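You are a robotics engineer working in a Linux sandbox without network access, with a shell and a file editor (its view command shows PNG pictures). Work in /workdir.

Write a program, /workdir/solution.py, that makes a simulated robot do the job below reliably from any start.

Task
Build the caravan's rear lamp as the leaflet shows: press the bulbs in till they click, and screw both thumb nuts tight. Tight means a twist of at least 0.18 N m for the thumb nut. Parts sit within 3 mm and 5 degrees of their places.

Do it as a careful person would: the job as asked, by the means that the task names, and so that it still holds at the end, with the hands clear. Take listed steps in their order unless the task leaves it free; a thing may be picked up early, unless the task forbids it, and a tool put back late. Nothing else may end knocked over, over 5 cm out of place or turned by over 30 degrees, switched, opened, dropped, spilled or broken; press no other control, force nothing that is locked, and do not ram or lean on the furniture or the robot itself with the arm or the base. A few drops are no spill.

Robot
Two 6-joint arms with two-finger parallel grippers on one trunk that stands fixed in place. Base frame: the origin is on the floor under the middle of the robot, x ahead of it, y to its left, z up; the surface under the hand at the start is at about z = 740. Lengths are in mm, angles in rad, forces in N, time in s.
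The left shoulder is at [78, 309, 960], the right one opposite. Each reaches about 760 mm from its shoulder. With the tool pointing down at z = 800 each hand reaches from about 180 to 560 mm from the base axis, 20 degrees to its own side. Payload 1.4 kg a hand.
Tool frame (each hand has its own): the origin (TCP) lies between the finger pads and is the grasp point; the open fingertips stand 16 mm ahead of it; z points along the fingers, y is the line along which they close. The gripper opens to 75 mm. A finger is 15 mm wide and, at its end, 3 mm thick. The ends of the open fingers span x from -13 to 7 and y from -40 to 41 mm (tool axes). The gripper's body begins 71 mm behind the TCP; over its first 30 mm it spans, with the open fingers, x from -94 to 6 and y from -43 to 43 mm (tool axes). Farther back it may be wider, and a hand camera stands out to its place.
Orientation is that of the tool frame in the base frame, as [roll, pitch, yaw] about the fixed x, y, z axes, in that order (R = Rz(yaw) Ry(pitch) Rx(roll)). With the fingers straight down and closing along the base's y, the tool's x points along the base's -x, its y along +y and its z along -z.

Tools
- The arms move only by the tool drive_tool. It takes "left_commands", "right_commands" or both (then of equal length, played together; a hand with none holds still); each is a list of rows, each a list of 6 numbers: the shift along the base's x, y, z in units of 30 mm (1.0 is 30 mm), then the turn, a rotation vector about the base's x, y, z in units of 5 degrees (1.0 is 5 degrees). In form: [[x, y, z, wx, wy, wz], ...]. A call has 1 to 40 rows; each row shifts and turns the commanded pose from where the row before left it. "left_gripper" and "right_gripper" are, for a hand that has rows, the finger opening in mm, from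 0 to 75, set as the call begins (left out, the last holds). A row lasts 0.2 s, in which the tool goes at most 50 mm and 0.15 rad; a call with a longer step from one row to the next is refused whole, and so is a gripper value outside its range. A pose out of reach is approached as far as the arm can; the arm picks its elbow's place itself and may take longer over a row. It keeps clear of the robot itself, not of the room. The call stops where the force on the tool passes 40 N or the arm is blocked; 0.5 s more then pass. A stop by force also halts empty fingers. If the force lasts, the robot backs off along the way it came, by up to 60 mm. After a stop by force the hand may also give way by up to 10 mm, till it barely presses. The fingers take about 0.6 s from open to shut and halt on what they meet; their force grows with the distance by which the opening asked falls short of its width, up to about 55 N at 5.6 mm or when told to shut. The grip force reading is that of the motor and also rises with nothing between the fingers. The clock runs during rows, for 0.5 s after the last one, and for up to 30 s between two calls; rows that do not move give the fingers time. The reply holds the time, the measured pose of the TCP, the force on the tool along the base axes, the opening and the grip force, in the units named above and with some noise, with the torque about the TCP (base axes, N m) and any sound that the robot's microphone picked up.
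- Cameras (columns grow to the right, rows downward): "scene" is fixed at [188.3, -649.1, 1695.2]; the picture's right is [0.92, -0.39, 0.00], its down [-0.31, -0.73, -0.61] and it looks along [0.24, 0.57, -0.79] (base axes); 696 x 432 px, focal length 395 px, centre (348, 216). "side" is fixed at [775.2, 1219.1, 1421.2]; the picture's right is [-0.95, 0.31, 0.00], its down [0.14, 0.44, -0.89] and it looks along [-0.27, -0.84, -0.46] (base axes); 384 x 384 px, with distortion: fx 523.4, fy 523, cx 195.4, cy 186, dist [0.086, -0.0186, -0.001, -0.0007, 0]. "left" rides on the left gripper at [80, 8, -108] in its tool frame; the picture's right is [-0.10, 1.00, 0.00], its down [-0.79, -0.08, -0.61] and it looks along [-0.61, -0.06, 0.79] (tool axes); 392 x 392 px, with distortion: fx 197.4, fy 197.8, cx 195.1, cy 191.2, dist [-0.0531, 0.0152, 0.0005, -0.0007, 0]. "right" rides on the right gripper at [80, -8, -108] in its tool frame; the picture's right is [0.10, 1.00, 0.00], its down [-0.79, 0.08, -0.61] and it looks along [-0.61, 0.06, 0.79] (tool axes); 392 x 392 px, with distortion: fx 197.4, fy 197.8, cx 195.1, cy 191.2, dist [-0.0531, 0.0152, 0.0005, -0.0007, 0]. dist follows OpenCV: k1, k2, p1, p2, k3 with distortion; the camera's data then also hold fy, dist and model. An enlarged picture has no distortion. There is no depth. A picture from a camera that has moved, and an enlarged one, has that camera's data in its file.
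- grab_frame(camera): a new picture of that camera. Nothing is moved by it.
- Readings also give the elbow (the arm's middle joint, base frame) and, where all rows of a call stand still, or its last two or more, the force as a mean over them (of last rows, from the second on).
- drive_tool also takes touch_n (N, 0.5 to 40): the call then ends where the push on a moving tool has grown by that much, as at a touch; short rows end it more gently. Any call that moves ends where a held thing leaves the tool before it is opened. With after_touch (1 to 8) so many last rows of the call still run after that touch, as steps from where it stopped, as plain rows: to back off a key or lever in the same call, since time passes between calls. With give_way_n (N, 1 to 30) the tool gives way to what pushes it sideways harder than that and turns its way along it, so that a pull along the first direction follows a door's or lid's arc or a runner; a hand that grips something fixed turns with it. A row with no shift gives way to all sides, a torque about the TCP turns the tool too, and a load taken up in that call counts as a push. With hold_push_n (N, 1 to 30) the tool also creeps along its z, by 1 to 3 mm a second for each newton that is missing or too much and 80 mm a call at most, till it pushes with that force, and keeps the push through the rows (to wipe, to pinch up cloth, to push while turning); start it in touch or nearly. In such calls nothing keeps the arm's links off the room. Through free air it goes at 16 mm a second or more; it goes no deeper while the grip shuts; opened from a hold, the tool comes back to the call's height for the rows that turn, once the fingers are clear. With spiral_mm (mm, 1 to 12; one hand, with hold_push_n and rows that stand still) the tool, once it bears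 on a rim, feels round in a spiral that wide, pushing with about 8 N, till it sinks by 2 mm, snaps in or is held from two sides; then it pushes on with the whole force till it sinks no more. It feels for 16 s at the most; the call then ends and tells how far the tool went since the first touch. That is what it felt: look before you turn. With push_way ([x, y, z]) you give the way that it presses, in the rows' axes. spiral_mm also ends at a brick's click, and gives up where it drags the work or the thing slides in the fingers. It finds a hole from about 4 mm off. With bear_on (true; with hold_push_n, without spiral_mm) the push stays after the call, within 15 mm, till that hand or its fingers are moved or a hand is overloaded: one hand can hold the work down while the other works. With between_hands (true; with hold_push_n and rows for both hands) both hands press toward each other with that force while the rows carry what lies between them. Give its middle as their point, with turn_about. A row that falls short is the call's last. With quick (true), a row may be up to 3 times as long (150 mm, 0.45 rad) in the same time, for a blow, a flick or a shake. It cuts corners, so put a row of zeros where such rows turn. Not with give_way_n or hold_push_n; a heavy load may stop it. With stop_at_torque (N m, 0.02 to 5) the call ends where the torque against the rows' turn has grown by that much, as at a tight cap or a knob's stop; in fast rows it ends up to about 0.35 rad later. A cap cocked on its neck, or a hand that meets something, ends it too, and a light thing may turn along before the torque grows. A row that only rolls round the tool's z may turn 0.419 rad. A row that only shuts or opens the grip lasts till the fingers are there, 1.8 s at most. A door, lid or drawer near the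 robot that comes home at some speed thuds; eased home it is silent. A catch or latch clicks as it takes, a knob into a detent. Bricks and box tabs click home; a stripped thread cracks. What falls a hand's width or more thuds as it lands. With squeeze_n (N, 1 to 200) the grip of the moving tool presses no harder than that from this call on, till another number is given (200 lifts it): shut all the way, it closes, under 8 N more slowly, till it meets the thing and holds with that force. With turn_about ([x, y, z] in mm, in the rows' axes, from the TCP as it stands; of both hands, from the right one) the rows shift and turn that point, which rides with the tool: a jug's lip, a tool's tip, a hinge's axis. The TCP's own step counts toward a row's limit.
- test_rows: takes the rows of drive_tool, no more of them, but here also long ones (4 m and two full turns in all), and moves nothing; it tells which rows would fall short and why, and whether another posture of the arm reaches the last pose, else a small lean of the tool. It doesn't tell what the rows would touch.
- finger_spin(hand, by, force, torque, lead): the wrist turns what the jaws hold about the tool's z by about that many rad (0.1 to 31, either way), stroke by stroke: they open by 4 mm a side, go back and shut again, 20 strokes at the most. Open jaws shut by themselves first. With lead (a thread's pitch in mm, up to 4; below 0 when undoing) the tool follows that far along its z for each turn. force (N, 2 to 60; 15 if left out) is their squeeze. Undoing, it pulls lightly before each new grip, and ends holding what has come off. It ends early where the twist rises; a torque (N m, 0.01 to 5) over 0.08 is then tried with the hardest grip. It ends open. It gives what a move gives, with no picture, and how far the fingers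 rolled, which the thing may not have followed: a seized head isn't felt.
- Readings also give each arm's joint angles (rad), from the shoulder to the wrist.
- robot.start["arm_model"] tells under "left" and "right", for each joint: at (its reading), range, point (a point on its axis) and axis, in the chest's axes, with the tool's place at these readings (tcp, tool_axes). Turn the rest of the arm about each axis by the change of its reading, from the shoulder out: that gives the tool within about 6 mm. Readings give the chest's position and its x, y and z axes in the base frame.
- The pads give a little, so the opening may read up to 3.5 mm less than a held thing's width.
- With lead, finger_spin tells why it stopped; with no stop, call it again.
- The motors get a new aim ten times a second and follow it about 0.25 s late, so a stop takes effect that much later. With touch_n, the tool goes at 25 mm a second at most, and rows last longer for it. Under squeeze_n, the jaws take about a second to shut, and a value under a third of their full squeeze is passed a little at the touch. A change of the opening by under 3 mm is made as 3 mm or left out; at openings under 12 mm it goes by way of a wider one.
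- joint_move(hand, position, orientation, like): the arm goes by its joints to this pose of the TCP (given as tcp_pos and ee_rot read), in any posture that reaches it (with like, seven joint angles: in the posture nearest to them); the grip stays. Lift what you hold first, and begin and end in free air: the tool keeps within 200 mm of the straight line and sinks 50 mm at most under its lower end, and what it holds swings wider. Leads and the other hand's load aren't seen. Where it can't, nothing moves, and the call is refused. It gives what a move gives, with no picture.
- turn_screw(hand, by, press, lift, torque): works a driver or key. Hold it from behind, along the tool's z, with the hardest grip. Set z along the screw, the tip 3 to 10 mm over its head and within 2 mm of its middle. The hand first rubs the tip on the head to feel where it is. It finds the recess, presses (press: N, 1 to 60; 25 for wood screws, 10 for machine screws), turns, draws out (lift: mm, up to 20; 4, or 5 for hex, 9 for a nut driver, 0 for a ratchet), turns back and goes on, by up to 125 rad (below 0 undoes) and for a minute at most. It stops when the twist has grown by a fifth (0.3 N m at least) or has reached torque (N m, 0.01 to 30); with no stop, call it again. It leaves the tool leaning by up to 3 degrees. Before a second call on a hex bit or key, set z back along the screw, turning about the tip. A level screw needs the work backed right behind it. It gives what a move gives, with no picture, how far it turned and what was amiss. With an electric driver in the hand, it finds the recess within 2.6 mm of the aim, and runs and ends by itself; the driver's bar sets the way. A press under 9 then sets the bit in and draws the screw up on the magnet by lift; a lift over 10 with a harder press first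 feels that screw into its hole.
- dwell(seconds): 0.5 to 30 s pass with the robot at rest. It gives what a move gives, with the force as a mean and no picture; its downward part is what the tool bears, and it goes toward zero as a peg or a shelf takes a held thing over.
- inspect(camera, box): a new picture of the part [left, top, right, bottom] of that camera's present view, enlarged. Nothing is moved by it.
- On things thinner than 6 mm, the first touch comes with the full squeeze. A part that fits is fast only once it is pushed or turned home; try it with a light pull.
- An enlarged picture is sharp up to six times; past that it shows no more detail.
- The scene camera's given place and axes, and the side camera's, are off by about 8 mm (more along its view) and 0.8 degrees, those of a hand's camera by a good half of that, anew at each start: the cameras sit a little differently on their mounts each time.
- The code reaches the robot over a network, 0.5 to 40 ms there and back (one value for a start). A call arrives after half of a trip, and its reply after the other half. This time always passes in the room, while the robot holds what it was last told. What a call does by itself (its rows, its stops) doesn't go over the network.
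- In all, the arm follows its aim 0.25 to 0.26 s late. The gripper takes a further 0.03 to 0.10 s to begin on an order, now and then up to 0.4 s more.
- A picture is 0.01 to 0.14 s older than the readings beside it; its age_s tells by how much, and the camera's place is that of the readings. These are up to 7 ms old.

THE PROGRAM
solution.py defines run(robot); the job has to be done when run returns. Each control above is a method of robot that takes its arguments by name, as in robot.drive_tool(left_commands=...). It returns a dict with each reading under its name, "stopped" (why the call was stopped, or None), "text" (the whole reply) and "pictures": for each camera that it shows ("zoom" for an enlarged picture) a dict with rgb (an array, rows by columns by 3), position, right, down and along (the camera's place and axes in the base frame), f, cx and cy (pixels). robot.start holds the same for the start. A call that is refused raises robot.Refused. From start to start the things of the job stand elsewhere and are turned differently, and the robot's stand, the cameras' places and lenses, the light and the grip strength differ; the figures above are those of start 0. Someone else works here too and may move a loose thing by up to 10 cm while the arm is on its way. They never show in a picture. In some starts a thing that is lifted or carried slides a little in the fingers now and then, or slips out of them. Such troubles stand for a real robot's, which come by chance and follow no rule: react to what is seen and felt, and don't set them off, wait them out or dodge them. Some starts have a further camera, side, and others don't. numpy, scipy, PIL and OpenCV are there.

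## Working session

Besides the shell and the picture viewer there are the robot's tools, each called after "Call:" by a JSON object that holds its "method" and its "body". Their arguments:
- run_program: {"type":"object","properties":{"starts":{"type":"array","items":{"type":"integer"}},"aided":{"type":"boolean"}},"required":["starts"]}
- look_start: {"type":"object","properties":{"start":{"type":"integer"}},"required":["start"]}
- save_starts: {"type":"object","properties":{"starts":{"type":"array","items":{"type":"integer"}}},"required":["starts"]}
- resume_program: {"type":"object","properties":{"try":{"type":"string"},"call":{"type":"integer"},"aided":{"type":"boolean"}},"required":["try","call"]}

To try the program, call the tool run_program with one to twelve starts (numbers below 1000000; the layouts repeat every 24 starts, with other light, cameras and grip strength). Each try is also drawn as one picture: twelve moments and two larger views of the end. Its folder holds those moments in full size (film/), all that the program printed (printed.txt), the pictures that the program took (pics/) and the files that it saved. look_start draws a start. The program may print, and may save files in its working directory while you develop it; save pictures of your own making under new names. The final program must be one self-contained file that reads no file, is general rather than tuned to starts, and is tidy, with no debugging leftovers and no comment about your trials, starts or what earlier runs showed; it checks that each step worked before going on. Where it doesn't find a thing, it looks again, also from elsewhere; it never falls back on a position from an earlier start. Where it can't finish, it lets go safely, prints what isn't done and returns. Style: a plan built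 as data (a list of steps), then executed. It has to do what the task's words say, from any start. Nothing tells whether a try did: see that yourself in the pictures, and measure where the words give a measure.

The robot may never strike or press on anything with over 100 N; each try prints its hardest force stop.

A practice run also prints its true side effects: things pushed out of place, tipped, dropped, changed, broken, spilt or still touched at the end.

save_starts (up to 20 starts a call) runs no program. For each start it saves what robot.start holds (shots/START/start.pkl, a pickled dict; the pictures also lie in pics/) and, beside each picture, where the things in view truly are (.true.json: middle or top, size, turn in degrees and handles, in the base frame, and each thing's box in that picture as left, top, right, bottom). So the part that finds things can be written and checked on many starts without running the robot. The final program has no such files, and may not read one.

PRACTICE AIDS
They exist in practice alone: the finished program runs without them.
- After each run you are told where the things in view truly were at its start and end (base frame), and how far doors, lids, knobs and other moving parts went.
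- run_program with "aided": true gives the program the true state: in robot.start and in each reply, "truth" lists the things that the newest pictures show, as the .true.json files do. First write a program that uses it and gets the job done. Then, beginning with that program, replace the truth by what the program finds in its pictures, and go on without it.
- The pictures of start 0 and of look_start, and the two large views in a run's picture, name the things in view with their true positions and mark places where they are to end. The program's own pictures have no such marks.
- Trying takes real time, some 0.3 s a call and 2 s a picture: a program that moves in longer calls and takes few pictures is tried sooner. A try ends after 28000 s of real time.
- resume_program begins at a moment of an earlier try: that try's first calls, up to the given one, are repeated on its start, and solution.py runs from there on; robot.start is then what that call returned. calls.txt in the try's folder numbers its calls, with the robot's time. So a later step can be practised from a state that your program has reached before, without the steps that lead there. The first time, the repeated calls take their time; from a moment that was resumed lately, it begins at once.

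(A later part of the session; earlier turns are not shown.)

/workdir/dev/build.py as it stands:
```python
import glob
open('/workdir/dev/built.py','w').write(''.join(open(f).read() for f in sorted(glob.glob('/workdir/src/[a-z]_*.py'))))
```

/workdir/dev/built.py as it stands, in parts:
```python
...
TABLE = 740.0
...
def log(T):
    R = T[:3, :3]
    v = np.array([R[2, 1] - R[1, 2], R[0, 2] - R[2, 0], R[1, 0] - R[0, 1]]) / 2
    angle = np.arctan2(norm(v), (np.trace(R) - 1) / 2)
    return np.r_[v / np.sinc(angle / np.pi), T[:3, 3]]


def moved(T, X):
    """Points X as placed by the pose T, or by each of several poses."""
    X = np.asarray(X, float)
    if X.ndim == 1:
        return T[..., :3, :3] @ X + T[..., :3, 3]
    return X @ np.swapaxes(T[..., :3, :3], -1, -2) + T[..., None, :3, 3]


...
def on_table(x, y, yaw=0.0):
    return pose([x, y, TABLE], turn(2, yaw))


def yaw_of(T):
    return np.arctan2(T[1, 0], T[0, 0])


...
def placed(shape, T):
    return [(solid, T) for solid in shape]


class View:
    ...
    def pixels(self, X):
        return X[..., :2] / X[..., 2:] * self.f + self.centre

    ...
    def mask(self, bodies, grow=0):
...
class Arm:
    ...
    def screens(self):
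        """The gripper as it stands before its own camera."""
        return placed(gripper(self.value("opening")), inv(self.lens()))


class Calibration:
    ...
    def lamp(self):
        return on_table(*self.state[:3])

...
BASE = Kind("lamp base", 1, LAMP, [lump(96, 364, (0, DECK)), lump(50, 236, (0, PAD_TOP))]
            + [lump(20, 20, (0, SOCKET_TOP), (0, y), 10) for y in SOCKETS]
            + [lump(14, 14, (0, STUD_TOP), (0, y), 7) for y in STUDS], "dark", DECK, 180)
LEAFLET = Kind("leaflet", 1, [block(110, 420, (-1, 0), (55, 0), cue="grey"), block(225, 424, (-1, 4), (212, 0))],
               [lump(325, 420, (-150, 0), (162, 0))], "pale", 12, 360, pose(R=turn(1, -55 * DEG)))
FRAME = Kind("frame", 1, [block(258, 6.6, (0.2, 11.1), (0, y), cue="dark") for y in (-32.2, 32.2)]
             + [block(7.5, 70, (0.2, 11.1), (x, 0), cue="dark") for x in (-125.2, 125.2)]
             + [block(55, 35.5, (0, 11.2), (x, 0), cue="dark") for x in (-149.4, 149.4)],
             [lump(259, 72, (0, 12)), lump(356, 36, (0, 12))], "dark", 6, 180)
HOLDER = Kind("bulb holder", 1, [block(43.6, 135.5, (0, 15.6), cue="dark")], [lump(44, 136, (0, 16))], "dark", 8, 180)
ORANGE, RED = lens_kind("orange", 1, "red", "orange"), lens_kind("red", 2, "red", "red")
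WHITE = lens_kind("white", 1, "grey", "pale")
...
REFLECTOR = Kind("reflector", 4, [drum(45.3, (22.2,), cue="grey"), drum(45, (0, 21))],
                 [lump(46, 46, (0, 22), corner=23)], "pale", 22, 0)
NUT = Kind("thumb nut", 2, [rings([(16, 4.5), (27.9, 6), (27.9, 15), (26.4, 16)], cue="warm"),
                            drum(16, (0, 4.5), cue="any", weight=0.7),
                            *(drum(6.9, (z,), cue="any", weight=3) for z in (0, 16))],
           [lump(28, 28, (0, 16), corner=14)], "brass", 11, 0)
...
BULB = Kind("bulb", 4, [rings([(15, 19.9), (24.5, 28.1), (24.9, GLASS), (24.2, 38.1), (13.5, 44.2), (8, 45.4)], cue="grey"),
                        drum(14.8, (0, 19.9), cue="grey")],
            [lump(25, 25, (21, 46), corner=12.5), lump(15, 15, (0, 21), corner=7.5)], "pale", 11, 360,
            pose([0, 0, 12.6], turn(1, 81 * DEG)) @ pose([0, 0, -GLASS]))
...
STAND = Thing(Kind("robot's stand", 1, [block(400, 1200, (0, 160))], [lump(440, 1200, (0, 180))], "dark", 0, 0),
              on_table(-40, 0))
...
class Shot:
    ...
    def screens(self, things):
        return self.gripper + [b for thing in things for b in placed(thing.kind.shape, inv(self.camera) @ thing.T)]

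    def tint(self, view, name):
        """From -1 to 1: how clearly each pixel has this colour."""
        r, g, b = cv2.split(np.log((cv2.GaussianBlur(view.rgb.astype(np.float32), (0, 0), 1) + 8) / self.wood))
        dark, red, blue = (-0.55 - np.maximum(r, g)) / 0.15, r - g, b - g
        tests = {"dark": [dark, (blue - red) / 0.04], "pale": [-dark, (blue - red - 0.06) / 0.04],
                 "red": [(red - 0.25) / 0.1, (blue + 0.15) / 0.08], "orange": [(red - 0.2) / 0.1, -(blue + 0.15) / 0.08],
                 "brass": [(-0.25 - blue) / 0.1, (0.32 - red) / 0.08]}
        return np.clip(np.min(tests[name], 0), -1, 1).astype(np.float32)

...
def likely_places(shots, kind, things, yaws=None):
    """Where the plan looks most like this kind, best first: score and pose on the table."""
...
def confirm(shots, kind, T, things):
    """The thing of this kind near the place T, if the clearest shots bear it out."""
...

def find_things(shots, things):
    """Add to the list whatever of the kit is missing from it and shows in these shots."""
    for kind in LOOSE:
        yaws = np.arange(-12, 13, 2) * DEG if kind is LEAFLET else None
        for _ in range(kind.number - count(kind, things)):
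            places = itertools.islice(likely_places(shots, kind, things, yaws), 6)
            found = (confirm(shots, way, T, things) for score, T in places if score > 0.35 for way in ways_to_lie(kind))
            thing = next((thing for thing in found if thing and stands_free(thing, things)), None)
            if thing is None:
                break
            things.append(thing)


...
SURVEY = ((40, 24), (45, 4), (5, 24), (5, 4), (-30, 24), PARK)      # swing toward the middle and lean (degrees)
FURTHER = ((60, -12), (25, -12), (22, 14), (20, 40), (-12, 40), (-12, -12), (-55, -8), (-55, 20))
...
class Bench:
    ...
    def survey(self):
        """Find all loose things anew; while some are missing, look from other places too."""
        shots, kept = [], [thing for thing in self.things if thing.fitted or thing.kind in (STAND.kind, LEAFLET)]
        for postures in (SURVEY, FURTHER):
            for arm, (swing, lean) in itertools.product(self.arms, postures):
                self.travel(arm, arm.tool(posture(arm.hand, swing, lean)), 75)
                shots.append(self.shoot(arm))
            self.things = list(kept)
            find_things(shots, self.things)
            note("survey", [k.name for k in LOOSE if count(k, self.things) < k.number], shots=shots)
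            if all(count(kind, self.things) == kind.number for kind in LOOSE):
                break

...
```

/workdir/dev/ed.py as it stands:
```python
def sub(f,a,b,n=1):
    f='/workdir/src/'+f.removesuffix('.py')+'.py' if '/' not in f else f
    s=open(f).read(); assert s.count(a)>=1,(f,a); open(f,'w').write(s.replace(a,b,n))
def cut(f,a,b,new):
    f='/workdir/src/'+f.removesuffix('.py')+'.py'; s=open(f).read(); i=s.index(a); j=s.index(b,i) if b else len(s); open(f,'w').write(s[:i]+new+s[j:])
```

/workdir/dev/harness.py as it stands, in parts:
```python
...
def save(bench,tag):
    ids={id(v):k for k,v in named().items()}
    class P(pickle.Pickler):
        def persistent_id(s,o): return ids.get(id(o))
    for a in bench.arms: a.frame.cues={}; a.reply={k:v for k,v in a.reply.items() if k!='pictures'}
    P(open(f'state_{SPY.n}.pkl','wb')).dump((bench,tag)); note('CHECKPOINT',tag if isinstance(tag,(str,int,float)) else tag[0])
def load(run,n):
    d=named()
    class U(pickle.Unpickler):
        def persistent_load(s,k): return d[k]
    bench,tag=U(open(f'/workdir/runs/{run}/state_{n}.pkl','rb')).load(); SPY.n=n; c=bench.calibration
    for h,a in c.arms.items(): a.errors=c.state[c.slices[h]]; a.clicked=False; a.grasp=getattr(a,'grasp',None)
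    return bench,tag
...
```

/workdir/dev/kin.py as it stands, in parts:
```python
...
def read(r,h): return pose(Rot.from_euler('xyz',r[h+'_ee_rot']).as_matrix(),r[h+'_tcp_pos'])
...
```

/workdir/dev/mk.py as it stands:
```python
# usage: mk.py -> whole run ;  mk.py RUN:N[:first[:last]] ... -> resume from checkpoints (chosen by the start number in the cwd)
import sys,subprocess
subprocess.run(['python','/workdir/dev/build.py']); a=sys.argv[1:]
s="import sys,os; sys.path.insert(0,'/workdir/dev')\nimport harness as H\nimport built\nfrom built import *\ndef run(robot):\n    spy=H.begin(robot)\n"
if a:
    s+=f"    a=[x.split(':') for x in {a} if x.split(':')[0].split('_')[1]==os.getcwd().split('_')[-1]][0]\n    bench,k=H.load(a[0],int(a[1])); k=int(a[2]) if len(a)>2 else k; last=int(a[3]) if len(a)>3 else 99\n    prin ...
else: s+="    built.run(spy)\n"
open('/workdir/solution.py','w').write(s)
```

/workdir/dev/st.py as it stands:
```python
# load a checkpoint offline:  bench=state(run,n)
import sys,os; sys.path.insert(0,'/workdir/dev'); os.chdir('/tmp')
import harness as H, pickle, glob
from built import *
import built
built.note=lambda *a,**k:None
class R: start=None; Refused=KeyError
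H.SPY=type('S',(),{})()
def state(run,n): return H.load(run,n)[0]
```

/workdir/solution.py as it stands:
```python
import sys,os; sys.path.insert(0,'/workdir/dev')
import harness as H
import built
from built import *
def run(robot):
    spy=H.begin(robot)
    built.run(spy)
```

```bash
cd /workdir && tools/lg 052_start20 "move|shove|gripped|TROUBLE|set down|look |survey|load |ways|CHECKP" 150 | awk '/CHECKPOINT 14/{p=1} p' | head -24; ls runs/052_start20/shots*; ls runs/052_start20/o | tail -8; tools/lg 052_start21 "pushed|HEARD|TROUBLE|INSERT" | sed -n '5,22p'
```

```text
#571 906s CHECKPOINT 14
#571 906s move orange lens [ 568.1 -502.6  740. ] 2.48 right False 75 24.00 24.00
#574 915s ways [(0, 0.85), (0, 0.55)]
#574 915s look orange lens (0, array([-1., -4.,  0.]))
#582 930s move orange lens [ 567.1 -506.6  740. ] 2.58 right False 75 24.00 24.00
#585 933s ways [(0, 0.82), (0, 0.55)]
#585 933s look orange lens (0, array([ 0. , -0.3,  0. ]))
#592 947s gripped 55.40 22.50
#595 950s load orange lens 0.65 165 [ 0.1 -0.8 -0.   0.9 -0.1 -1. ] 0.63 0.80
#597 955s load orange lens 0.57 164 [ 0.4 -0.8  0.   0.3  0.1 -0.3] 0.55 0.77
#599 959s set down [-0.6 -0.  -2.2]
#603 964s move orange lens [ 374.1 -147.   740. ] 2.38 left True 75 24.00 24.00
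#607 975s ways []
#607 975s look orange lens None
#607 975s TROUBLE orange lens over bulb 1 the orange lens is not where it was
#657 1026s survey ['orange lens']
#723 1094s survey ['orange lens']
#723 1094s CHECKPOINT 14
#734 1128s TROUBLE orange lens over bulb 1 no part is found that can be taken to its place
#784 1178s survey ['orange lens']
#850 1246s survey ['orange lens']
#850 1246s CHECKPOINT 14
#861 1282s TROUBLE orange lens over bulb 1 no part is found that can be taken to its place
#911 1330s survey ['orange lens']
runs/052_start20/shots_1038.pkl
runs/052_start20/shots_1104.pkl
runs/052_start20/shots_1165.pkl
runs/052_start20/shots_1231.pkl
runs/052_start20/shots_657.pkl
runs/052_start20/shots_723.pkl
runs/052_start20/shots_784.pkl
runs/052_start20/shots_850.pkl
runs/052_start20/shots_911.pkl
runs/052_start20/shots_977.pkl
1106_placed.png
1109_placed.png
1112_placed.png
1115_placed.png
1233_placed.png
1236_placed.png
1239_placed.png
1243_placed.png
#324 470s INSERT 0 [-0.5 -1.1 -4.2] 13 [1.0, 0.7, 1.7] [  0.   26.9  17.1  39.8 -13.7   4.2]
#344 502s HEARD snap
#344 502s pushed 24 [-0.1 -0.2 -7.8] [2.0, -0.4, 20.2] snap
#377 560s INSERT 0 [-0.8 -1.2 -5.3] 13 [-1.2, -1.6, 3.3] [  1.5  23.6   5.2  28.5 -13.9   0.2]
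#395 592s TROUBLE bulb 2 clicked home the bulb does not click
#458 669s HEARD snap
#458 669s pushed 21 [-0.7  1.4 -7.2] [-2.3, 0.8, 16.8] snap
#485 712s INSERT 0 [ 0.5 -1.3 -2.4] 13 [2.0, -0.1, 1.9] [  2.4  24.1  10.5  38.2 -15.7   4.7]
#506 749s HEARD snap
#506 749s pushed 21 [-1.6 -1.5 -7.9] [1.9, -0.1, 19.2] snap
#559 842s INSERT 0 [-0.8  0.3 -4.1] 13 [0.7, 0.4, 1.6] [  0.8  18.7  12.6  40.3 -15.4   2. ]
#578 870s HEARD snap
#578 870s pushed 18 [-1.9 -2.  -5.7] [-0.8, -0.8, 16.3] snap
#635 975s INSERT 0 [-0.5  0.5 -1.7] 27 [-1.9, 0.3, 4.7] [ 0.6 12.4 15.7 -7.4  8.7  1.1]
#668 1023s INSERT 0 [-0.3  0.9 -1. ] 27 [2.2, -0.5, 2.5] [ -1.8  16.4  17.5 -11.5   6.3  -3.2]
#699 1072s INSERT 0 [ 0.3 -0.6 -1. ] 27 [4.8, -3.3, 4.7] [-2.  25.6 22.  -2.2 -1.4 -2.5]
#733 1129s INSERT 0 [ 0.1 -0.4 -0.6] 27 [3.1, 2.4, 5.5] [-3.2 28.8  8.  -0.5 -9.6 -5.3]
#785 1209s INSERT 0 [-1.1 -0.1 -6.1] 54 [1.3, 0.0, 0.3] [-0.   2.2  7.4  3.4  3.6  4.7]
```

```bash
cd /workdir && cat > /tmp/t4.py <<'E'
exec(open('/workdir/dev/st.py').read())
from PIL import Image
b=state('052_start20',723); shots=pickle.load(open('/workdir/runs/052_start20/shots_723.pkl','rb'))
print([(t.kind.name,t.T[:2,3].round().tolist()) for t in b.things if not t.fitted], b.lamp.T[:2,3], np.degrees(yaw_of(b.lamp.T)))
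things=[t for t in b.things if t.kind in (BASE,REFLECTOR,BULB,LEAFLET,FRAME,HOLDER,RED,STAND.kind)]
for sc,T in itertools.islice(likely_places(shots,ORANGE,things),4): print(round(sc,2),T[:2,3],confirm(shots,ORANGE,T,things))
P=np.array([295,-180,TABLE+30]); ims=[]
for s in shots:
    for v in s.views:
        X=moved(inv(s.camera),P); p=v.pixels(X[None])[0]
        if X[2]>0 and (p>0).all() and (p<v.size).all():
            im=Image.fromarray(v.rgb).crop((p[0]-130,p[1]-130,p[0]+130,p[1]+130)); ims.append(im)
print(len(ims))
W=Image.new('RGB',(260*5,260))
for i,im in enumerate(ims[:4]): W.paste(im,(260*i,0))
W.paste(Image.open('/workdir/runs/052_start20/o/0607_look.png').resize((260,260)),(1040,0)); W.save('/tmp/m.png')
E
python /tmp/t4.py
```

```text
[("robot's stand", [-40.0, 0.0]), ('leaflet', [736.0, 107.0]), ('frame', [620.0, 64.0]), ('bulb holder', [518.0, -372.0]), ('red lens', [332.0, 158.0]), ('red lens', [339.0, -59.0]), ('white lens', [389.0, 469.0]), ('thumb nut', [511.0, 385.0]), ('thumb nut', [668.0, 356.0])] [488.9  34.7] -2.0458034706259762
0.32 [ 290. -185.] Thing(kind=Kind(name='orange lens', number=1, shape=[<built.Solid object at 0x7fe2c62635d0>, <built.Solid object at 0x7fe2c6263650>, <built.Solid object at 0x7fe2c62636d0>], lumps=[(array([ 0.,  0., 29.]), array([28., 28., 29.]), 0.0), (array([0., 0., 2.]), array([28., 32.,  2.]), 0.0)], tint='orange', level=32, period=90, rest=array([[1., 0., 0., 0.],
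       [0., 1., 0., 0.],
       [0., 0., 1., 0.],
       [0., 0., 0., 1.]]), righter=None), T=array([[   0.2,   -1. ,    0. ,  291.2],
       [   1. ,    0.2,    0. , -181.5],
       [   0. ,    0. ,    1. ,  740. ],
       [   0. ,    0. ,    0. ,    1. ]]), fitted=False)
0.31 [342.5 -55. ] None
0.25 [ 295. -155.] Thing(kind=Kind(name='orange lens', number=1, shape=[<built.Solid object at 0x7fe2c62635d0>, <built.Solid object at 0x7fe2c6263650>, <built.Solid object at 0x7fe2c62636d0>], lumps=[(array([ 0.,  0., 29.]), array([28., 28., 29.]), 0.0), (array([0., 0., 2.]), array([28., 32.,  2.]), 0.0)], tint='orange', level=32, period=90, rest=array([[1., 0., 0., 0.],
       [0., 1., 0., 0.],
       [0., 0., 1., 0.],
       [0., 0., 0., 1.]]), righter=None), T=array([[   0.2,   -1. ,    0. ,  294. ],
       [   1. ,    0.2,    0. , -179.3],
       [   0. ,    0. ,    1. ,  740. ],
       [   0. ,    0. ,    0. ,    1. ]]), fitted=False)
0.25 [330. 160.] None
11
```

View /tmp/m.png

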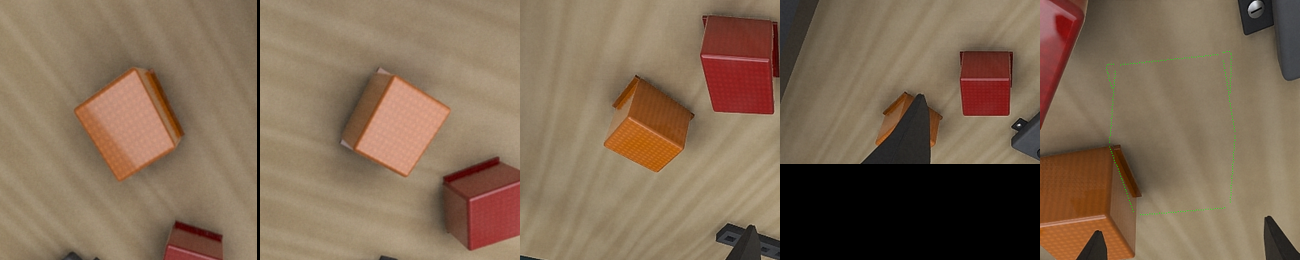

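```bash
cd /workdir && cat > /tmp/t5.py <<'E'
exec(open('/workdir/dev/st.py').read())
import cv2
D={'orange lens':[], 'red lens':[], 'white lens':[], 'thumb nut':[]}
for f in sorted(glob.glob('/workdir/runs/0[345]*/o/*_look.pkl')):
    try: name,(shot,w,T)=pickle.load(open(f,'rb'))
    except Exception as e: continue
    if name not in D or w: continue
    k={'orange lens':ORANGE,'red lens':RED,'white lens':WHITE,'thumb nut':NUT}[name]; v=shot.views[0]; v.cues={}
    m=v.mask(placed(k.shape[:1],inv(shot.camera)@T))&~v.mask(shot.gripper,4); m=cv2.erode(m.astype(np.uint8),np.ones((25,25),np.uint8))>0
    if m.sum()<500: continue
    r,g,b=cv2.split(np.log((cv2.GaussianBlur(v.rgb.astype(np.float32),(0,0),1)+8)/shot.wood))
    i=np.random.randint(m.sum(),size=400); D[name].append((f[14:-9],np.c_[(r-g)[m][i],(b-g)[m][i],g[m][i]]))
shots=pickle.load(open('/workdir/runs/052_start20/shots_723.pkl','rb')); b=state('052_start20',723)
for name,k,T in [('orange lens',ORANGE,on_table(292,-181,1.4))]+[('red lens',RED,t.T) for t in b.things if t.kind is RED]:
  for shot in shots:
    for v in shot.views:
        m=v.mask(placed(k.shape[:1],inv(shot.camera)@T))&~v.mask(shot.screens([t for t in b.things if norm(t.T[:3,3]-T[:3,3])>5]),4); m=cv2.erode(m.astype(np.uint8),np.ones((9,9),np.uint8))>0
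        if m.sum()<1500: continue
        r,g,b_=cv2.split(np.log((cv2.GaussianBlur(v.rgb.astype(np.float32),(0,0),1)+8)/shot.wood))
        i=np.random.randint(m.sum(),size=400); D[name].append(('s20',np.c_[(r-g)[m][i],(b_-g)[m][i],g[m][i]]))
pickle.dump(D,open('/tmp/D.pkl','wb')); print({k:len(v) for k,v in D.items()})
im=np.full((500,700,3),255,np.uint8)
for name,c in (('orange lens',(255,140,0)),('red lens',(200,0,0)),('white lens',(0,0,255)),('thumb nut',(0,160,0))):
    P=np.vstack([d[1][:150] for d in D[name]]); x=np.clip((P[:,0]+0.4)*350,0,699).astype(int); y=np.clip((0.7-P[:,1])*250,0,499).astype(int); im[y,x]=c
for x in np.arange(-.2,1.6,.2): cv2.putText(im,f'{x:.1f}',(int((x+.4)*350)-10,495),0,0.4,(0,0,0)); im[:,int((x+.4)*350)][::4]=128
for y in np.arange(-1.2,.7,.2): cv2.putText(im,f'{y:.1f}',(0,int((.7-y)*250)),0,0.4,(0,0,0)); im[int((.7-y)*250)][::4]=128
from PIL import Image; Image.fromarray(im).save('/tmp/m.png')
E
python /tmp/t5.py
```

```text
{'orange lens': 46, 'red lens': 79, 'white lens': 34, 'thumb nut': 72}
```

View /tmp/m.png

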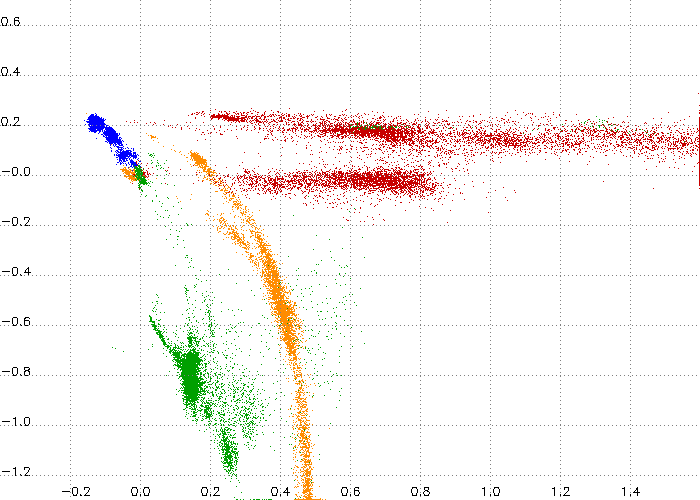

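```bash
cd /workdir && cat > /tmp/e.py <<'E'
from ed import *
sub('g_finding','''        tests = {"dark"''','''        redder = (blue - np.maximum(0.34 - 1.25 * red, -0.15)) / 0.06      # tells red from orange, also under glare
        tests = {"dark"''')
sub('g_finding','''"red": [(red - 0.25) / 0.1, (blue + 0.15) / 0.08], "orange": [(red - 0.2) / 0.1, -(blue + 0.15) / 0.08],''','''"red": [(red - 0.1) / 0.08, redder], "orange": [(red + 0.16 * blue - 0.08) / 0.07, -redder],''')
sub('g_finding','''def find_things(shots, things):
    """Add to the list whatever of the kit is missing from it and shows in these shots."""''','''def find_things(shots, things, least):
    """Add to the list whatever of the kit is missing from it and shows in these shots with at least this score."""''')
sub('g_finding','if score > 0.35 for','if score > least for')
sub('i_bench','for postures in (SURVEY, FURTHER):','for postures, least in ((SURVEY, 0.35), (FURTHER, 0.2)):')
sub('i_bench','find_things(shots, self.things)','find_things(shots, self.things, least)')
E
PYTHONPATH=dev python /tmp/e.py; python dev/build.py; cat > /tmp/t6.py <<'E'
exec(open('/workdir/dev/st.py').read())
D=pickle.load(open('/tmp/D.pkl','rb'))
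def T(P,new):
    red,blue=P[:,0],P[:,1]; h=(blue - np.maximum(0.34 - 1.25 * red, -0.15)) / 0.06
    t=([(red-.1)/.08,h],[(red+.16*blue-.08)/.07,-h]) if new else ([(red - 0.25) / 0.1, (blue + 0.15) / 0.08],[(red - 0.2) / 0.1, -(blue + 0.15) / 0.08])
    return [np.clip(np.min(a,0),-1,1).mean() for a in t]
np.set_printoptions(precision=2)
for k in D:
    for new in (0,1):
        a=np.array([T(d[1],new) for d in D[k]]); print(k,new,'red',np.percentile(a[:,0],(0,5,50,95,100)),'orange',np.percentile(a[:,1],(0,5,50,95,100)))
for n,c in ((657,723),(723,723),(1038,723)):
    b=state('052_start20',c); shots=pickle.load(open(f'/workdir/runs/052_start20/shots_{n}.pkl','rb'))
    things=[t for t in b.things if t.fitted or t.kind in (LEAFLET,STAND.kind)]; k=len(things)
    print([round(float(s),2) for s,_ in itertools.islice(likely_places(shots,RED,things),4)],[round(float(s),2) for s,_ in itertools.islice(likely_places(shots,ORANGE,things),4)])
    find_things(shots,things,0.2); print([(t.kind.name[:3],*t.T[:2,3].round().tolist(),round(np.degrees(yaw_of(t.T)))%180) for t in things[k:]])
E
python /tmp/t6.py; tools/sh 052_start21 377 400 "aim|settle|travel" 140 | head -20
```

```text
orange lens 0 red [-1.   -1.   -0.96 -0.78 -0.64] orange [-1.   -0.94  0.9   1.    1.  ]
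orange lens 1 red [-1.   -1.   -1.   -1.   -0.96] orange [-1.    0.78  1.    1.    1.  ]
red lens 0 red [-0.15  0.6   0.97  1.    1.  ] orange [-1.   -1.   -1.   -0.97 -0.7 ]
red lens 1 red [-0.14  0.81  1.    1.    1.  ] orange [-1.   -1.   -1.   -0.82 -0.61]
white lens 0 red [-1. -1. -1. -1. -1.] orange [-1. -1. -1. -1. -1.]
white lens 1 red [-1. -1. -1. -1. -1.] orange [-1. -1. -1. -1. -1.]
thumb nut 0 red [-1.   -1.   -1.   -1.    0.99] orange [-1.   -0.99 -0.36 -0.08  0.14]
thumb nut 1 red [-1.   -1.   -1.   -1.    0.99] orange [-1.   -0.9  -0.66 -0.36 -0.04]
[0.55, 0.54, 0.44, 0.39] [0.55, 0.45, 0.34, 0.32]
[('fra', 622.0, 67.0, 84), ('bul', 519.0, -372.0, 88), ('red', 332.0, 156.0, 55), ('red', 339.0, -58.0, 123), ('ora', 291.0, -180.0, 78), ('whi', 389.0, 469.0, 17), ('thu', 511.0, 385.0, 1), ('thu', 669.0, 355.0, 0)]
[0.59, 0.52, 0.45, 0.35] [0.57, 0.41, 0.36, 0.33]
[('fra', 620.0, 64.0, 84), ('bul', 518.0, -372.0, 88), ('red', 332.0, 158.0, 55), ('red', 339.0, -58.0, 123), ('ora', 291.0, -180.0, 78), ('whi', 389.0, 469.0, 17), ('thu', 511.0, 385.0, 1), ('thu', 668.0, 356.0, 1)]
[0.56, 0.55, 0.44, 0.38] [0.55, 0.46, 0.34, 0.32]
[('fra', 622.0, 68.0, 84), ('bul', 518.0, -373.0, 88), ('red', 332.0, 157.0, 55), ('red', 340.0, -59.0, 123), ('ora', 291.0, -180.0, 78), ('whi', 389.0, 470.0, 17), ('thu', 511.0, 386.0, 0), ('thu', 668.0, 356.0, 0)]
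#377 560s INSERT 0 [-0.8 -1.2 -5.3] 13 [-1.2, -1.6, 3.3] [  1.5  23.6   5.2  28.5 -13.9   0.2]
#383 566s placed bulb 0.70 56 [-0.1 -0.5  2. ]
#383 566s CHECKPOINT 9
#391 588s reached [-1.7  1.1 -5.6]
#395 592s TROUBLE bulb 2 clicked home the bulb does not click
```

```bash
cd /workdir; for d in runs/0{27,29,38,41,42,43,52}_*; do grep -h -E "slipped|not where|not seen|closed to|does not" $d/printed.txt | sed -e 's/^[^:]*: //' -e "s/$/ [${d##*_start}]/"; done | sort | uniq -c | sort -k2 | cut -c1-100; ls -d runs/0{27,29,38,41,42,43,52}_* | wc -l; cat dev/topple.py | head -30; cat dev/t33.py
```

```text
      1 the bulb does not click [21]
      1 the bulb does not click [49]
      1 the bulb does not go into its seat [13]
      1 the bulb does not go into its seat [17]
      1 the bulb does not go into its seat [31]
      1 the bulb has slipped out of the fingers [29]
      1 the fingers closed to 0.0 mm on the reflector [12]
      1 the fingers closed to 0.0 mm on the reflector [13]
      1 the fingers closed to 0.0 mm on the reflector [29]
      1 the fingers closed to 0.0 mm on the reflector [56]
      1 the fingers closed to 2.2 mm on the reflector [14]
      1 the fingers closed to 4.3 mm on the reflector [14]
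      1 the frame does not go into its seat [10]
      1 the frame does not go into its seat [6]
      1 the frame has slipped out of the fingers [49]
      1 the frame has slipped out of the fingers [54]
      1 the frame has slipped out of the fingers [56]
      1 the frame has slipped out of the fingers [6]
      1 the orange lens is not where it was [20]
      1 the orange lens is not where it was [24]
      1 the red lens is not where it was [35]
      1 the reflector is not where it was [33]
      1 the reflector is not where it was [54]
      1 the thumb nut is not where it was [18]
      1 the thumb nut is not where it was [27]
      1 the thumb nut is not where it was [49]
      1 the white lens has slipped out of the fingers [29]
36
from built import *
from harness import note
def topple(bench,thing,target):
    for _ in range(6):
        others=bench.others(thing); here=ratings(bench.arms,target,thing.T,others); best=Move(BAD,None,None,None)
        for place in free_places(target,others,40):
            best=max(best,best_move(here,ratings(bench.arms,target,place,others),place),key=lambda m:m.merit)
        note('TOPPLE',thing.kind.name,best.merit)
        if best.merit<-1:
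            m=next(m for m in (best_move(here,ratings(bench.arms,target,p,others),p) for p in free_places(thing.kind,others,80)) if m.merit>1)
            if pick(bench,thing,m): set_down(bench,m)
        elif pick(bench,thing,best):
            set_down(bench,best); thing.kind=target; bench.look_at(best.arm,thing); return
def right(bench,thing):
    for _ in range(8):
        if not thing.kind.righter: return
        m=next_move(bench.arms,thing,None,bench.things,25) or first_hold(bench.arms,thing,bench.things); note('RIGHT',thing.kind.name,m.merit,m.rights)
        if pick(bench,thing,m): set_down(bench,m if m.place is not None else spare_place(m.arm,bench.others())); bench.look_at(m.arm,thing)
def attempt(f,*a):
    try: f(*a)
    except Trouble as t: note('TROUBLE',t); clear_hands(a[0]); a[0].survey()
def loose(bench,kind): return min([t for t in bench.things if t.kind.name==kind.name and not t.fitted],key=lambda t:norm(t.T[:2,3]-[400,0]))
exec(open('/workdir/dev/st.py').read())
built.note=lambda *a,**k: print(a[0],[(i,float(s)) for i,s in a[1]],end=' ')
want=sys.argv[1]
for f in sorted(sum([glob.glob(f'/workdir/runs/{r}*/o/*_look.pkl') for r in sys.argv[2:]],[])):
    name,(shot,g,T)=pickle.load(open(f,'rb'))
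    if want not in name: continue
    if np.ndim(g): t=Thing(WAYS[name][0],shot.camera@T)
    else: t=Thing(WAYS[name][g],T)
    print(f.split('/')[3],f[-13:-9],end=' '); r=measure(shot,t,[]); print('->',r and WAYS[name].index(r[0]))
```

```bash
cd /workdir && for r in 042_start49 042_start54 042_start56 038_start6; do echo == $r; grep -E "move|gripped|STOPPED|HEARD [^s]|TROUBLE|load |set down|INSERT|travel" runs/$r/log.txt | grep -B6 -m1 "frame has slipped" | cut -c1-130; done; for r in 042_start29 042_start56; do echo == $r;  grep -E "move|gripped|STOPPED|HEARD [^s]|TROUBLE|look |reached" runs/$r/log.txt | grep -B4 -A1 -m1 "closed to" | cut -c1-130; done
```

```text
== 042_start49
#907 1418s move frame [582.9 401.6 740. ] 1.97 left True 75 16.00 16.00
#907 1418s travel 1 19.71 [50.  49.7]
#918 1436s gripped 71.30 54.70
#921 1438s load frame 0.96 230 [ 0.4  0.  -0.3  0.  -0.  -0.4] 0.72 0.95
#921 1438s travel 4 1.64 [42.8 28. ]
#922 1442s STOPPED stopped in row 12 (left hand): the held thing left the tool; the commanded pose is now the measured one
#922 1442s TROUBLE frame over the lenses the frame has slipped out of the fingers
== 042_start54
#764 1191s move frame [662.8  71.5 740. ] 1.57 right False 73 38.00 38.00
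#764 1191s travel 4 3.00 [26.4 48.1]
#773 1209s gripped 55.00 55.10
#776 1212s load frame 0.91 250 [ 0.3  0.1 -0.2 -1.  -0.1 -1. ] 0.23 0.93
#776 1212s travel 9 3.00 [41.9 36.3]
#777 1215s STOPPED stopped in row 8 (right hand): the held thing left the tool; the commanded pose is now the measured one
#777 1215s TROUBLE frame over the lenses the frame has slipped out of the fingers
== 042_start56
#777 1158s travel 1 3.00 [30.4 50. ]
#778 1166s travel 1 20.00 [50. 50.]
#787 1182s gripped 55.10 53.10
#790 1184s load frame 0.91 250 [-0.3 -0.1  0.1 -0.6  0.2 -0.3] 0.72 0.93
#790 1184s travel 7 3.00 [48.2 40. ]
#791 1187s STOPPED stopped in row 4 (left hand): the held thing left the tool; the commanded pose is now the measured one
#791 1187s TROUBLE frame over the lenses the frame has slipped out of the fingers
== 038_start6
#707 1118s move frame [663.3  70.5 740. ] 1.57 right False 60 48.00 False
#707 1118s travel 4 3.00 [21.7 48.9]
#717 1139s gripped 36.80 26.10 [-2.8  2.5 -0.1]
#720 1141s load frame 0.32 179 [-1.1  0.8  0.6] [-2.   0.8 -1.5] 0.10 0.37
#720 1141s travel 9 -12.12 [33.3 23.4]
#721 1153s STOPPED stopped in row 17 (right hand): the held thing left the tool; the commanded pose is now the measured one
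#721 1153s TROUBLE frame over the lenses the frame has slipped out of the fingers
== 042_start29
#190 259s move reflector [630.2 373.4 740. ] 1.93 left True 64 24.00 24.00
#193 266s look reflector (0, array([3.9, 0.5, 0. ]))
#198 276s reached [ 0.1 -0.5 -0.8]
#199 279s gripped 0.00 42.20
#199 279s TROUBLE reflector 2 over its socket the fingers closed to 0.0 mm on the reflector
#253 329s move reflector [696.5 350.5 740. ] 2.02 left False 64 44.00 44.00
== 042_start56
#194 268s move reflector [438.2 302.1 740. ] 2.21 left True 64 4.00 4.00
#197 274s look reflector (0, array([0.2, 1. , 0. ]))
#203 286s reached [ 0.4  0.2 -1.2]
#204 290s gripped 0.00 40.90
#204 290s TROUBLE reflector 2 over its socket the fingers closed to 0.0 mm on the reflector
#258 338s move reflector [401.4 242.3 740. ] 2.21 left True 64 4.00 4.00
```

```bash
cd /workdir && python dev/final.py /workdir/final_candidate.py | tail -1 && python dev/mk.py
```

```text
1786 lines; long: [] note left: 0
```

Call:
{"method": "run_program", "body": {"starts": [36,38,44,37,42,46]}}

```text
start 36: the program ran to its end; ended at 2142 s after 1200 calls; force stops 0; side effects: none; picture: runs/053_start36/film.png
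truly, at the start (base frame, mm): lamp reflector middle [548.0, 389.0, 751.0], turned -18.0 degrees; orange lens middle [587.0, -177.0, 769.0], turned 31.0 degrees; lamp reflector middle [518.0, 578.0, 751.0], turned -116.0 degrees; red lens middle [449.0, 344.0, 769.0], turned -151.0 degrees; lamp reflector middle [774.0, -176.0, 751.0], turned 68.0 degrees; white lens middle [518.0, 481.0, 769.0], turned 106.0 degrees; lamp reflector middle [365.0, -4.0, 751.0], turned 38.0 degrees; red lens middle [335.0, -147.0, 769.0], turned 14.0 degrees; lens frame middle [625.0, 100.0, 746.0], turned -88.0 degrees; light bulb middle [379.0, -362.0, 751.0], turned 9.0 degrees; light bulb middle [453.0, -359.0, 751.0], turned -2.0 degrees; light bulb middle [620.0, -288.0, 751.0], turned -44.0 degrees; light bulb middle [690.0, -151.0, 751.0], turned 145.0 degrees; thumb nut middle [333.0, 444.0, 748.0], turned 149.0 degrees; thumb nut middle [634.0, 587.0, 748.0], turned 71.0 degrees; bulb holder middle [540.0, -305.0, 748.0], turned -90.0 degrees
truly, at the end (base frame, mm): lamp reflector middle [495.0, 130.0, 776.0], turned -27.0 degrees; orange lens middle [495.0, 193.0, 789.0], turned 90.0 degrees; lamp reflector middle [495.0, 193.0, 776.0], turned 11.0 degrees; red lens middle [495.0, 131.0, 789.0], turned 90.0 degrees; lamp reflector middle [494.0, 7.0, 776.0], turned 162.0 degrees; white lens middle [495.0, 69.0, 789.0], turned -90.0 degrees; lamp reflector middle [494.0, 69.0, 776.0], turned -48.0 degrees; red lens middle [495.0, 7.0, 789.0], turned 90.0 degrees; lens frame middle [495.0, 101.0, 770.0], turned 90.0 degrees; light bulb middle [495.0, 131.0, 788.0], turned 172.0 degrees; light bulb middle [495.0, 69.0, 788.0], turned -170.0 degrees; light bulb middle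 [495.0, 7.0, 788.0], turned -172.0 degrees; thumb nut middle [495.0, -60.0, 784.0], turned -1.0 degrees; thumb nut middle [495.0, 260.0, 784.0], turned -55.0 degrees; bulb holder middle [540.0, -306.0, 748.0], turned -91.0 degrees
The lamp is built.

start 38: the program ran to its end; ended at 579 s after 355 calls; force stops 4, the hardest at 63 N; side effects: lmp reflector4 is still touched; picture: runs/053_start38/film.png
truly, at the start (base frame, mm): lamp reflector middle [724.0, 389.0, 751.0], turned 95.0 degrees; orange lens middle [483.0, -236.0, 769.0], turned -87.0 degrees; lamp reflector middle [297.0, 226.0, 751.0], turned 122.0 degrees; red lens middle [517.0, 380.0, 769.0], turned 20.0 degrees; lamp reflector middle [572.0, -181.0, 751.0], turned -79.0 degrees; white lens middle [579.0, 556.0, 769.0], turned 23.0 degrees; lamp reflector middle [788.0, -354.0, 751.0], turned 157.0 degrees; red lens middle [316.0, -114.0, 769.0], turned 175.0 degrees; lens frame middle [668.0, 58.0, 746.0], turned -93.0 degrees; light bulb middle [498.0, -429.0, 751.0], turned 61.0 degrees; light bulb middle [564.0, -472.0, 751.0], turned -166.0 degrees; light bulb middle [294.0, -271.0, 751.0], turned -91.0 degrees; light bulb middle [588.0, -288.0, 751.0], turned -56.0 degrees; thumb nut middle [415.0, 499.0, 748.0], turned 35.0 degrees; thumb nut middle [581.0, 301.0, 748.0], turned 59.0 degrees; bulb holder middle [540.0, -355.0, 748.0], turned -90.0 degrees
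truly, at the end (base frame, mm): lamp reflector middle [494.0, 143.0, 776.0], turned -10.0 degrees; orange lens middle [483.0, -236.0, 769.0], turned -87.0 degrees; lamp reflector middle [495.0, 81.0, 776.0], turned -18.0 degrees; red lens middle [515.0, 380.0, 769.0], turned 19.0 degrees; lamp reflector middle [494.0, 19.0, 776.0], turned -63.0 degrees; white lens middle [579.0, 556.0, 769.0], turned 23.0 degrees; lamp reflector middle [385.0, -34.0, 826.0], turned -141.0 degrees; red lens middle [317.0, -110.0, 769.0], turned 176.0 degrees; lens frame middle [668.0, 58.0, 746.0], turned -93.0 degrees; light bulb middle [498.0, -429.0, 751.0], turned 61.0 degrees; light bulb middle [564.0, -472.0, 751.0], turned -166.0 degrees; light bulb middle [294.0, -271.0, 751.0], turned -91.0 degrees; light bulb middle [588.0, -288.0, 751.0], turned -56.0 degrees; thumb nut middle [415.0, 499.0, 748.0], turned 35.0 degrees; thumb nut middle [581.0, 301.0, 748.0], turned 59.0 degrees; bulb holder middle [540.0, -355.0, 748.0], turned -90.0 degrees
reflector 4 over its socket: the reflector does not come down on the table
reflector 4 over its socket: stopped in row 21 (right hand): the force on the tool passed its limit at 48 N (the readings are from after the stop); the commanded pose is now the measured one
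reflector 4 over its socket: stopped in row 10 (right hand): the force on the tool passed its limit at 56 N (the readings are from after the stop); the commanded pose is now the measured one
reflector 4 over its socket: the reflector does not come down on the table
reflector 4 over its socket: stopped in row 8 (right hand): the force on the tool passed its limit at 54 N (the readings are from after the stop); the commanded pose is now the measured one
reflector 4 over its socket: stopped in row 11 (right hand): the arm was blocked (hand on something outside); the commanded pose is now the measured one
hands clear: stopped in row 8 (right hand): the force on the tool passed its limit at 63 N (the readings are from after the stop); the commanded pose is now the measured one
hands clear: the reflector does not come down on the table
hands clear: the reflector does not come down on the table
Not done: reflector 4 over its socket; bulb 1 in its socket; bulb 1 clicked home; bulb 2 in its socket; bulb 2 clicked home; bulb 3 in its socket; bulb 3 clicked home; bulb 4 in its socket; bulb 4 clicked home; orange lens over bulb 1; red lens over bulb 2; white lens over bulb 3; red lens over bulb 4; frame over the lenses; thumb nut 1 on its stud; thumb nut 1 tight; thumb nut 2 on its stud; thumb nut 2 tight; lamp looked over; hands clear

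start 44: the program ran to its end; ended at 1463 s after 947 calls; force stops 0; side effects: lmp lens1 is still touched; picture: runs/053_start44/film.png
truly, at the start (base frame, mm): lamp reflector middle [416.0, 66.0, 751.0], turned 95.0 degrees; orange lens middle [591.0, -484.0, 769.0], turned -131.0 degrees; lamp reflector middle [455.0, 294.0, 751.0], turned -148.0 degrees; red lens middle [333.0, 167.0, 769.0], turned -123.0 degrees; lamp reflector middle [773.0, -235.0, 751.0], turned 116.0 degrees; white lens middle [380.0, 480.0, 769.0], turned -161.0 degrees; lamp reflector middle [564.0, -220.0, 751.0], turned -81.0 degrees; red lens middle [349.0, -49.0, 769.0], turned -55.0 degrees; lens frame middle [628.0, 86.0, 746.0], turned -94.0 degrees; light bulb middle [383.0, -223.0, 751.0], turned -141.0 degrees; light bulb middle [735.0, -388.0, 751.0], turned -161.0 degrees; light bulb middle [489.0, -272.0, 751.0], turned -66.0 degrees; light bulb middle [729.0, -141.0, 751.0], turned 62.0 degrees; thumb nut middle [663.0, 376.0, 748.0], turned 111.0 degrees; thumb nut middle [504.0, 400.0, 748.0], turned -107.0 degrees; bulb holder middle [540.0, -355.0, 748.0], turned -90.0 degrees
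truly, at the end (base frame, mm): lamp reflector middle [494.0, 81.0, 776.0], turned -1.0 degrees; orange lens middle [473.0, 330.0, 769.0], turned 60.0 degrees; lamp reflector middle [496.0, 143.0, 776.0], turned 121.0 degrees; red lens middle [333.0, 167.0, 769.0], turned -123.0 degrees; lamp reflector middle [495.0, -42.0, 776.0], turned -141.0 degrees; white lens middle [380.0, 480.0, 769.0], turned -161.0 degrees; lamp reflector middle [495.0, 19.0, 776.0], turned 19.0 degrees; red lens middle [349.0, -49.0, 769.0], turned -55.0 degrees; lens frame middle [628.0, 86.0, 746.0], turned -94.0 degrees; light bulb middle [495.0, -43.0, 788.0], turned -109.0 degrees; light bulb middle [495.0, 19.0, 788.0], turned 144.0 degrees; light bulb middle [495.0, 143.0, 788.0], turned -179.0 degrees; thumb nut middle [663.0, 376.0, 748.0], turned 111.0 degrees; thumb nut middle [504.0, 400.0, 748.0], turned -107.0 degrees; bulb holder middle [540.0, -355.0, 748.0], turned -90.0 degrees; rear lamp leaflet middle [832.0, 141.0, 873.0], turned -85.0 degrees
bulb 1 in its socket: the bulb does not go into its seat
orange lens over bulb 1: the orange lens does not go into its seat
orange lens over bulb 1: the orange lens does not come down on the table
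orange lens over bulb 1: the orange lens does not come down on the table
orange lens over bulb 1: the orange lens does not come down on the table
orange lens over bulb 1: the orange lens does not come down on the table
orange lens over bulb 1: the orange lens does not come down on the table
hands clear: the orange lens does not come down on the table
hands clear: the orange lens does not come down on the table
hands clear: the orange lens does not come down on the table
Not done: orange lens over bulb 1; red lens over bulb 2; white lens over bulb 3; red lens over bulb 4; frame over the lenses; thumb nut 1 on its stud; thumb nut 1 tight; thumb nut 2 on its stud; thumb nut 2 tight; lamp looked over; hands clear

start 37: the program ran to its end; ended at 1906 s after 1107 calls; force stops 0; side effects: none; picture: runs/053_start37/film.png
truly, at the start (base frame, mm): lamp reflector middle [558.0, 404.0, 751.0], turned -5.0 degrees; orange lens middle [353.0, 29.0, 769.0], turned -10.0 degrees; lamp reflector middle [435.0, 574.0, 751.0], turned -171.0 degrees; red lens middle [608.0, 274.0, 769.0], turned -79.0 degrees; lamp reflector middle [370.0, 131.0, 751.0], turned -162.0 degrees; white lens middle [379.0, 357.0, 769.0], turned -80.0 degrees; lamp reflector middle [350.0, -91.0, 751.0], turned -37.0 degrees; red lens middle [668.0, -226.0, 769.0], turned 12.0 degrees; lens frame middle [641.0, 20.0, 746.0], turned -88.0 degrees; light bulb middle [486.0, -222.0, 751.0], turned -108.0 degrees; light bulb middle [420.0, -95.0, 752.0], turned -122.0 degrees; light bulb middle [385.0, -372.0, 751.0], turned -109.0 degrees; light bulb middle [588.0, -423.0, 751.0], turned -133.0 degrees; thumb nut middle [519.0, 299.0, 748.0], turned -1.0 degrees; thumb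 nut middle [379.0, 219.0, 748.0], turned 13.0 degrees; bulb holder middle [540.0, -355.0, 748.0], turned -90.0 degrees
truly, at the end (base frame, mm): lamp reflector middle [494.0, 81.0, 776.0], turned -17.0 degrees; orange lens middle [495.0, 143.0, 789.0], turned -90.0 degrees; lamp reflector middle [494.0, 143.0, 776.0], turned 93.0 degrees; red lens middle [495.0, 81.0, 789.0], turned -90.0 degrees; lamp reflector middle [494.0, 19.0, 776.0], turned 106.0 degrees; white lens middle [495.0, 20.0, 789.0], turned 90.0 degrees; lamp reflector middle [494.0, -43.0, 776.0], turned 53.0 degrees; red lens middle [495.0, -43.0, 789.0], turned 90.0 degrees; lens frame middle [494.0, 51.0, 770.0], turned -90.0 degrees; thumb nut middle [495.0, 210.0, 784.0], turned -108.0 degrees; thumb nut middle [495.0, -110.0, 784.0], turned 36.0 degrees; bulb holder middle [540.0, -355.0, 748.0], turned -90.0 degrees
The lamp is built.

start 42: the program ran to its end; ended at 1988 s after 1174 calls; force stops 0; side effects: none; picture: runs/053_start42/film.png
truly, at the start (base frame, mm): lamp reflector middle [376.0, 99.0, 751.0], turned 100.0 degrees; orange lens middle [803.0, -301.0, 769.0], turned -63.0 degrees; lamp reflector middle [423.0, 284.0, 751.0], turned -86.0 degrees; red lens middle [448.0, 368.0, 769.0], turned -50.0 degrees; lamp reflector middle [300.0, -92.0, 751.0], turned 13.0 degrees; white lens middle [661.0, 356.0, 769.0], turned 76.0 degrees; lamp reflector middle [372.0, -342.0, 751.0], turned 14.0 degrees; red lens middle [570.0, -269.0, 769.0], turned -113.0 degrees; lens frame middle [626.0, 22.0, 746.0], turned -95.0 degrees; light bulb middle [662.0, -428.0, 751.0], turned -81.0 degrees; light bulb middle [460.0, -446.0, 751.0],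 turned -64.0 degrees; light bulb middle [495.0, -232.0, 751.0], turned -128.0 degrees; light bulb middle [425.0, -69.0, 751.0], turned 36.0 degrees; thumb nut middle [537.0, 366.0, 748.0], turned 110.0 degrees; thumb nut middle [297.0, 183.0, 748.0], turned -113.0 degrees; bulb holder middle [540.0, -355.0, 748.0], turned -90.0 degrees
truly, at the end (base frame, mm): lamp reflector middle [494.0, 81.0, 776.0], turned 6.0 degrees; orange lens middle [495.0, 143.0, 789.0], turned 90.0 degrees; lamp reflector middle [496.0, 143.0, 776.0], turned -80.0 degrees; red lens middle [495.0, 81.0, 789.0], turned -90.0 degrees; lamp reflector middle [494.0, 19.0, 776.0], turned 72.0 degrees; white lens middle [495.0, 19.0, 789.0], turned -90.0 degrees; lamp reflector middle [494.0, -43.0, 776.0], turned 101.0 degrees; red lens middle [495.0, -43.0, 789.0], turned -90.0 degrees; lens frame middle [495.0, 51.0, 770.0], turned 90.0 degrees; light bulb middle [495.0, -43.0, 788.0], turned -149.0 degrees; light bulb middle [495.0, 19.0, 788.0], turned 154.0 degrees; light bulb middle [495.0, 81.0, 788.0], turned 171.0 degrees; light bulb middle [495.0, 143.0, 788.0], turned 171.0 degrees; thumb nut middle [495.0, 210.0, 784.0], turned -69.0 degrees; thumb nut middle [495.0, -110.0, 784.0], turned 22.0 degrees; bulb holder middle [540.0, -355.0, 748.0], turned -90.0 degrees
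orange lens over bulb 1: the orange lens has slipped out of the fingers
The lamp is built.

start 46: the program ran to its end; ended at 1943 s after 1108 calls; force stops 0; side effects: none; picture: runs/053_start46/film.png
truly, at the start (base frame, mm): lamp reflector middle [492.0, 467.0, 751.0], turned -96.0 degrees; orange lens middle [317.0, -216.0, 769.0], turned 71.0 degrees; lamp reflector middle [317.0, 48.0, 751.0], turned 40.0 degrees; red lens middle [406.0, 259.0, 769.0], turned -180.0 degrees; lamp reflector middle [707.0, -322.0, 751.0], turned 150.0 degrees; white lens middle [649.0, 248.0, 769.0], turned 61.0 degrees; lamp reflector middle [611.0, -302.0, 751.0], turned -107.0 degrees; red lens middle [381.0, -380.0, 769.0], turned -8.0 degrees; lens frame middle [661.0, -32.0, 746.0], turned -96.0 degrees; light bulb middle [755.0, -425.0, 751.0], turned -11.0 degrees; light bulb middle [433.0, -526.0, 751.0], turned -8.0 degrees; light bulb middle [654.0, -514.0, 751.0], turned -129.0 degrees; light bulb middle [499.0, -357.0, 751.0], turned -98.0 degrees; thumb nut middle [523.0, 271.0, 748.0], turned 51.0 degrees; thumb nut middle [501.0, 393.0, 748.0], turned 74.0 degrees; bulb holder middle [540.0, -455.0, 748.0], turned -90.0 degrees
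truly, at the end (base frame, mm): lamp reflector middle [495.0, 42.0, 776.0], turned 171.0 degrees; orange lens middle [495.0, 43.0, 789.0], turned 90.0 degrees; lamp reflector middle [495.0, -18.0, 776.0], turned 90.0 degrees; red lens middle [495.0, -19.0, 789.0], turned 90.0 degrees; lamp reflector middle [494.0, -143.0, 776.0], turned -117.0 degrees; white lens middle [495.0, -81.0, 789.0], turned 90.0 degrees; lamp reflector middle [494.0, -81.0, 776.0], turned -12.0 degrees; red lens middle [495.0, -143.0, 789.0], turned 90.0 degrees; lens frame middle [495.0, -51.0, 770.0], turned 90.0 degrees; light bulb middle [495.0, -143.0, 788.0], turned -145.0 degrees; light bulb middle [495.0, -81.0, 788.0], turned 151.0 degrees; light bulb middle [495.0, -19.0, 788.0], turned -150.0 degrees; light bulb middle [495.0, 43.0, 788.0], turned 170.0 degrees; thumb nut middle [495.0, -210.0, 784.0], turned -13.0 degrees; thumb nut middle [495.0, 110.0, 784.0], turned -32.0 degrees; bulb holder middle [540.0, -455.0, 748.0], turned -90.0 degrees
The lamp is built.
```

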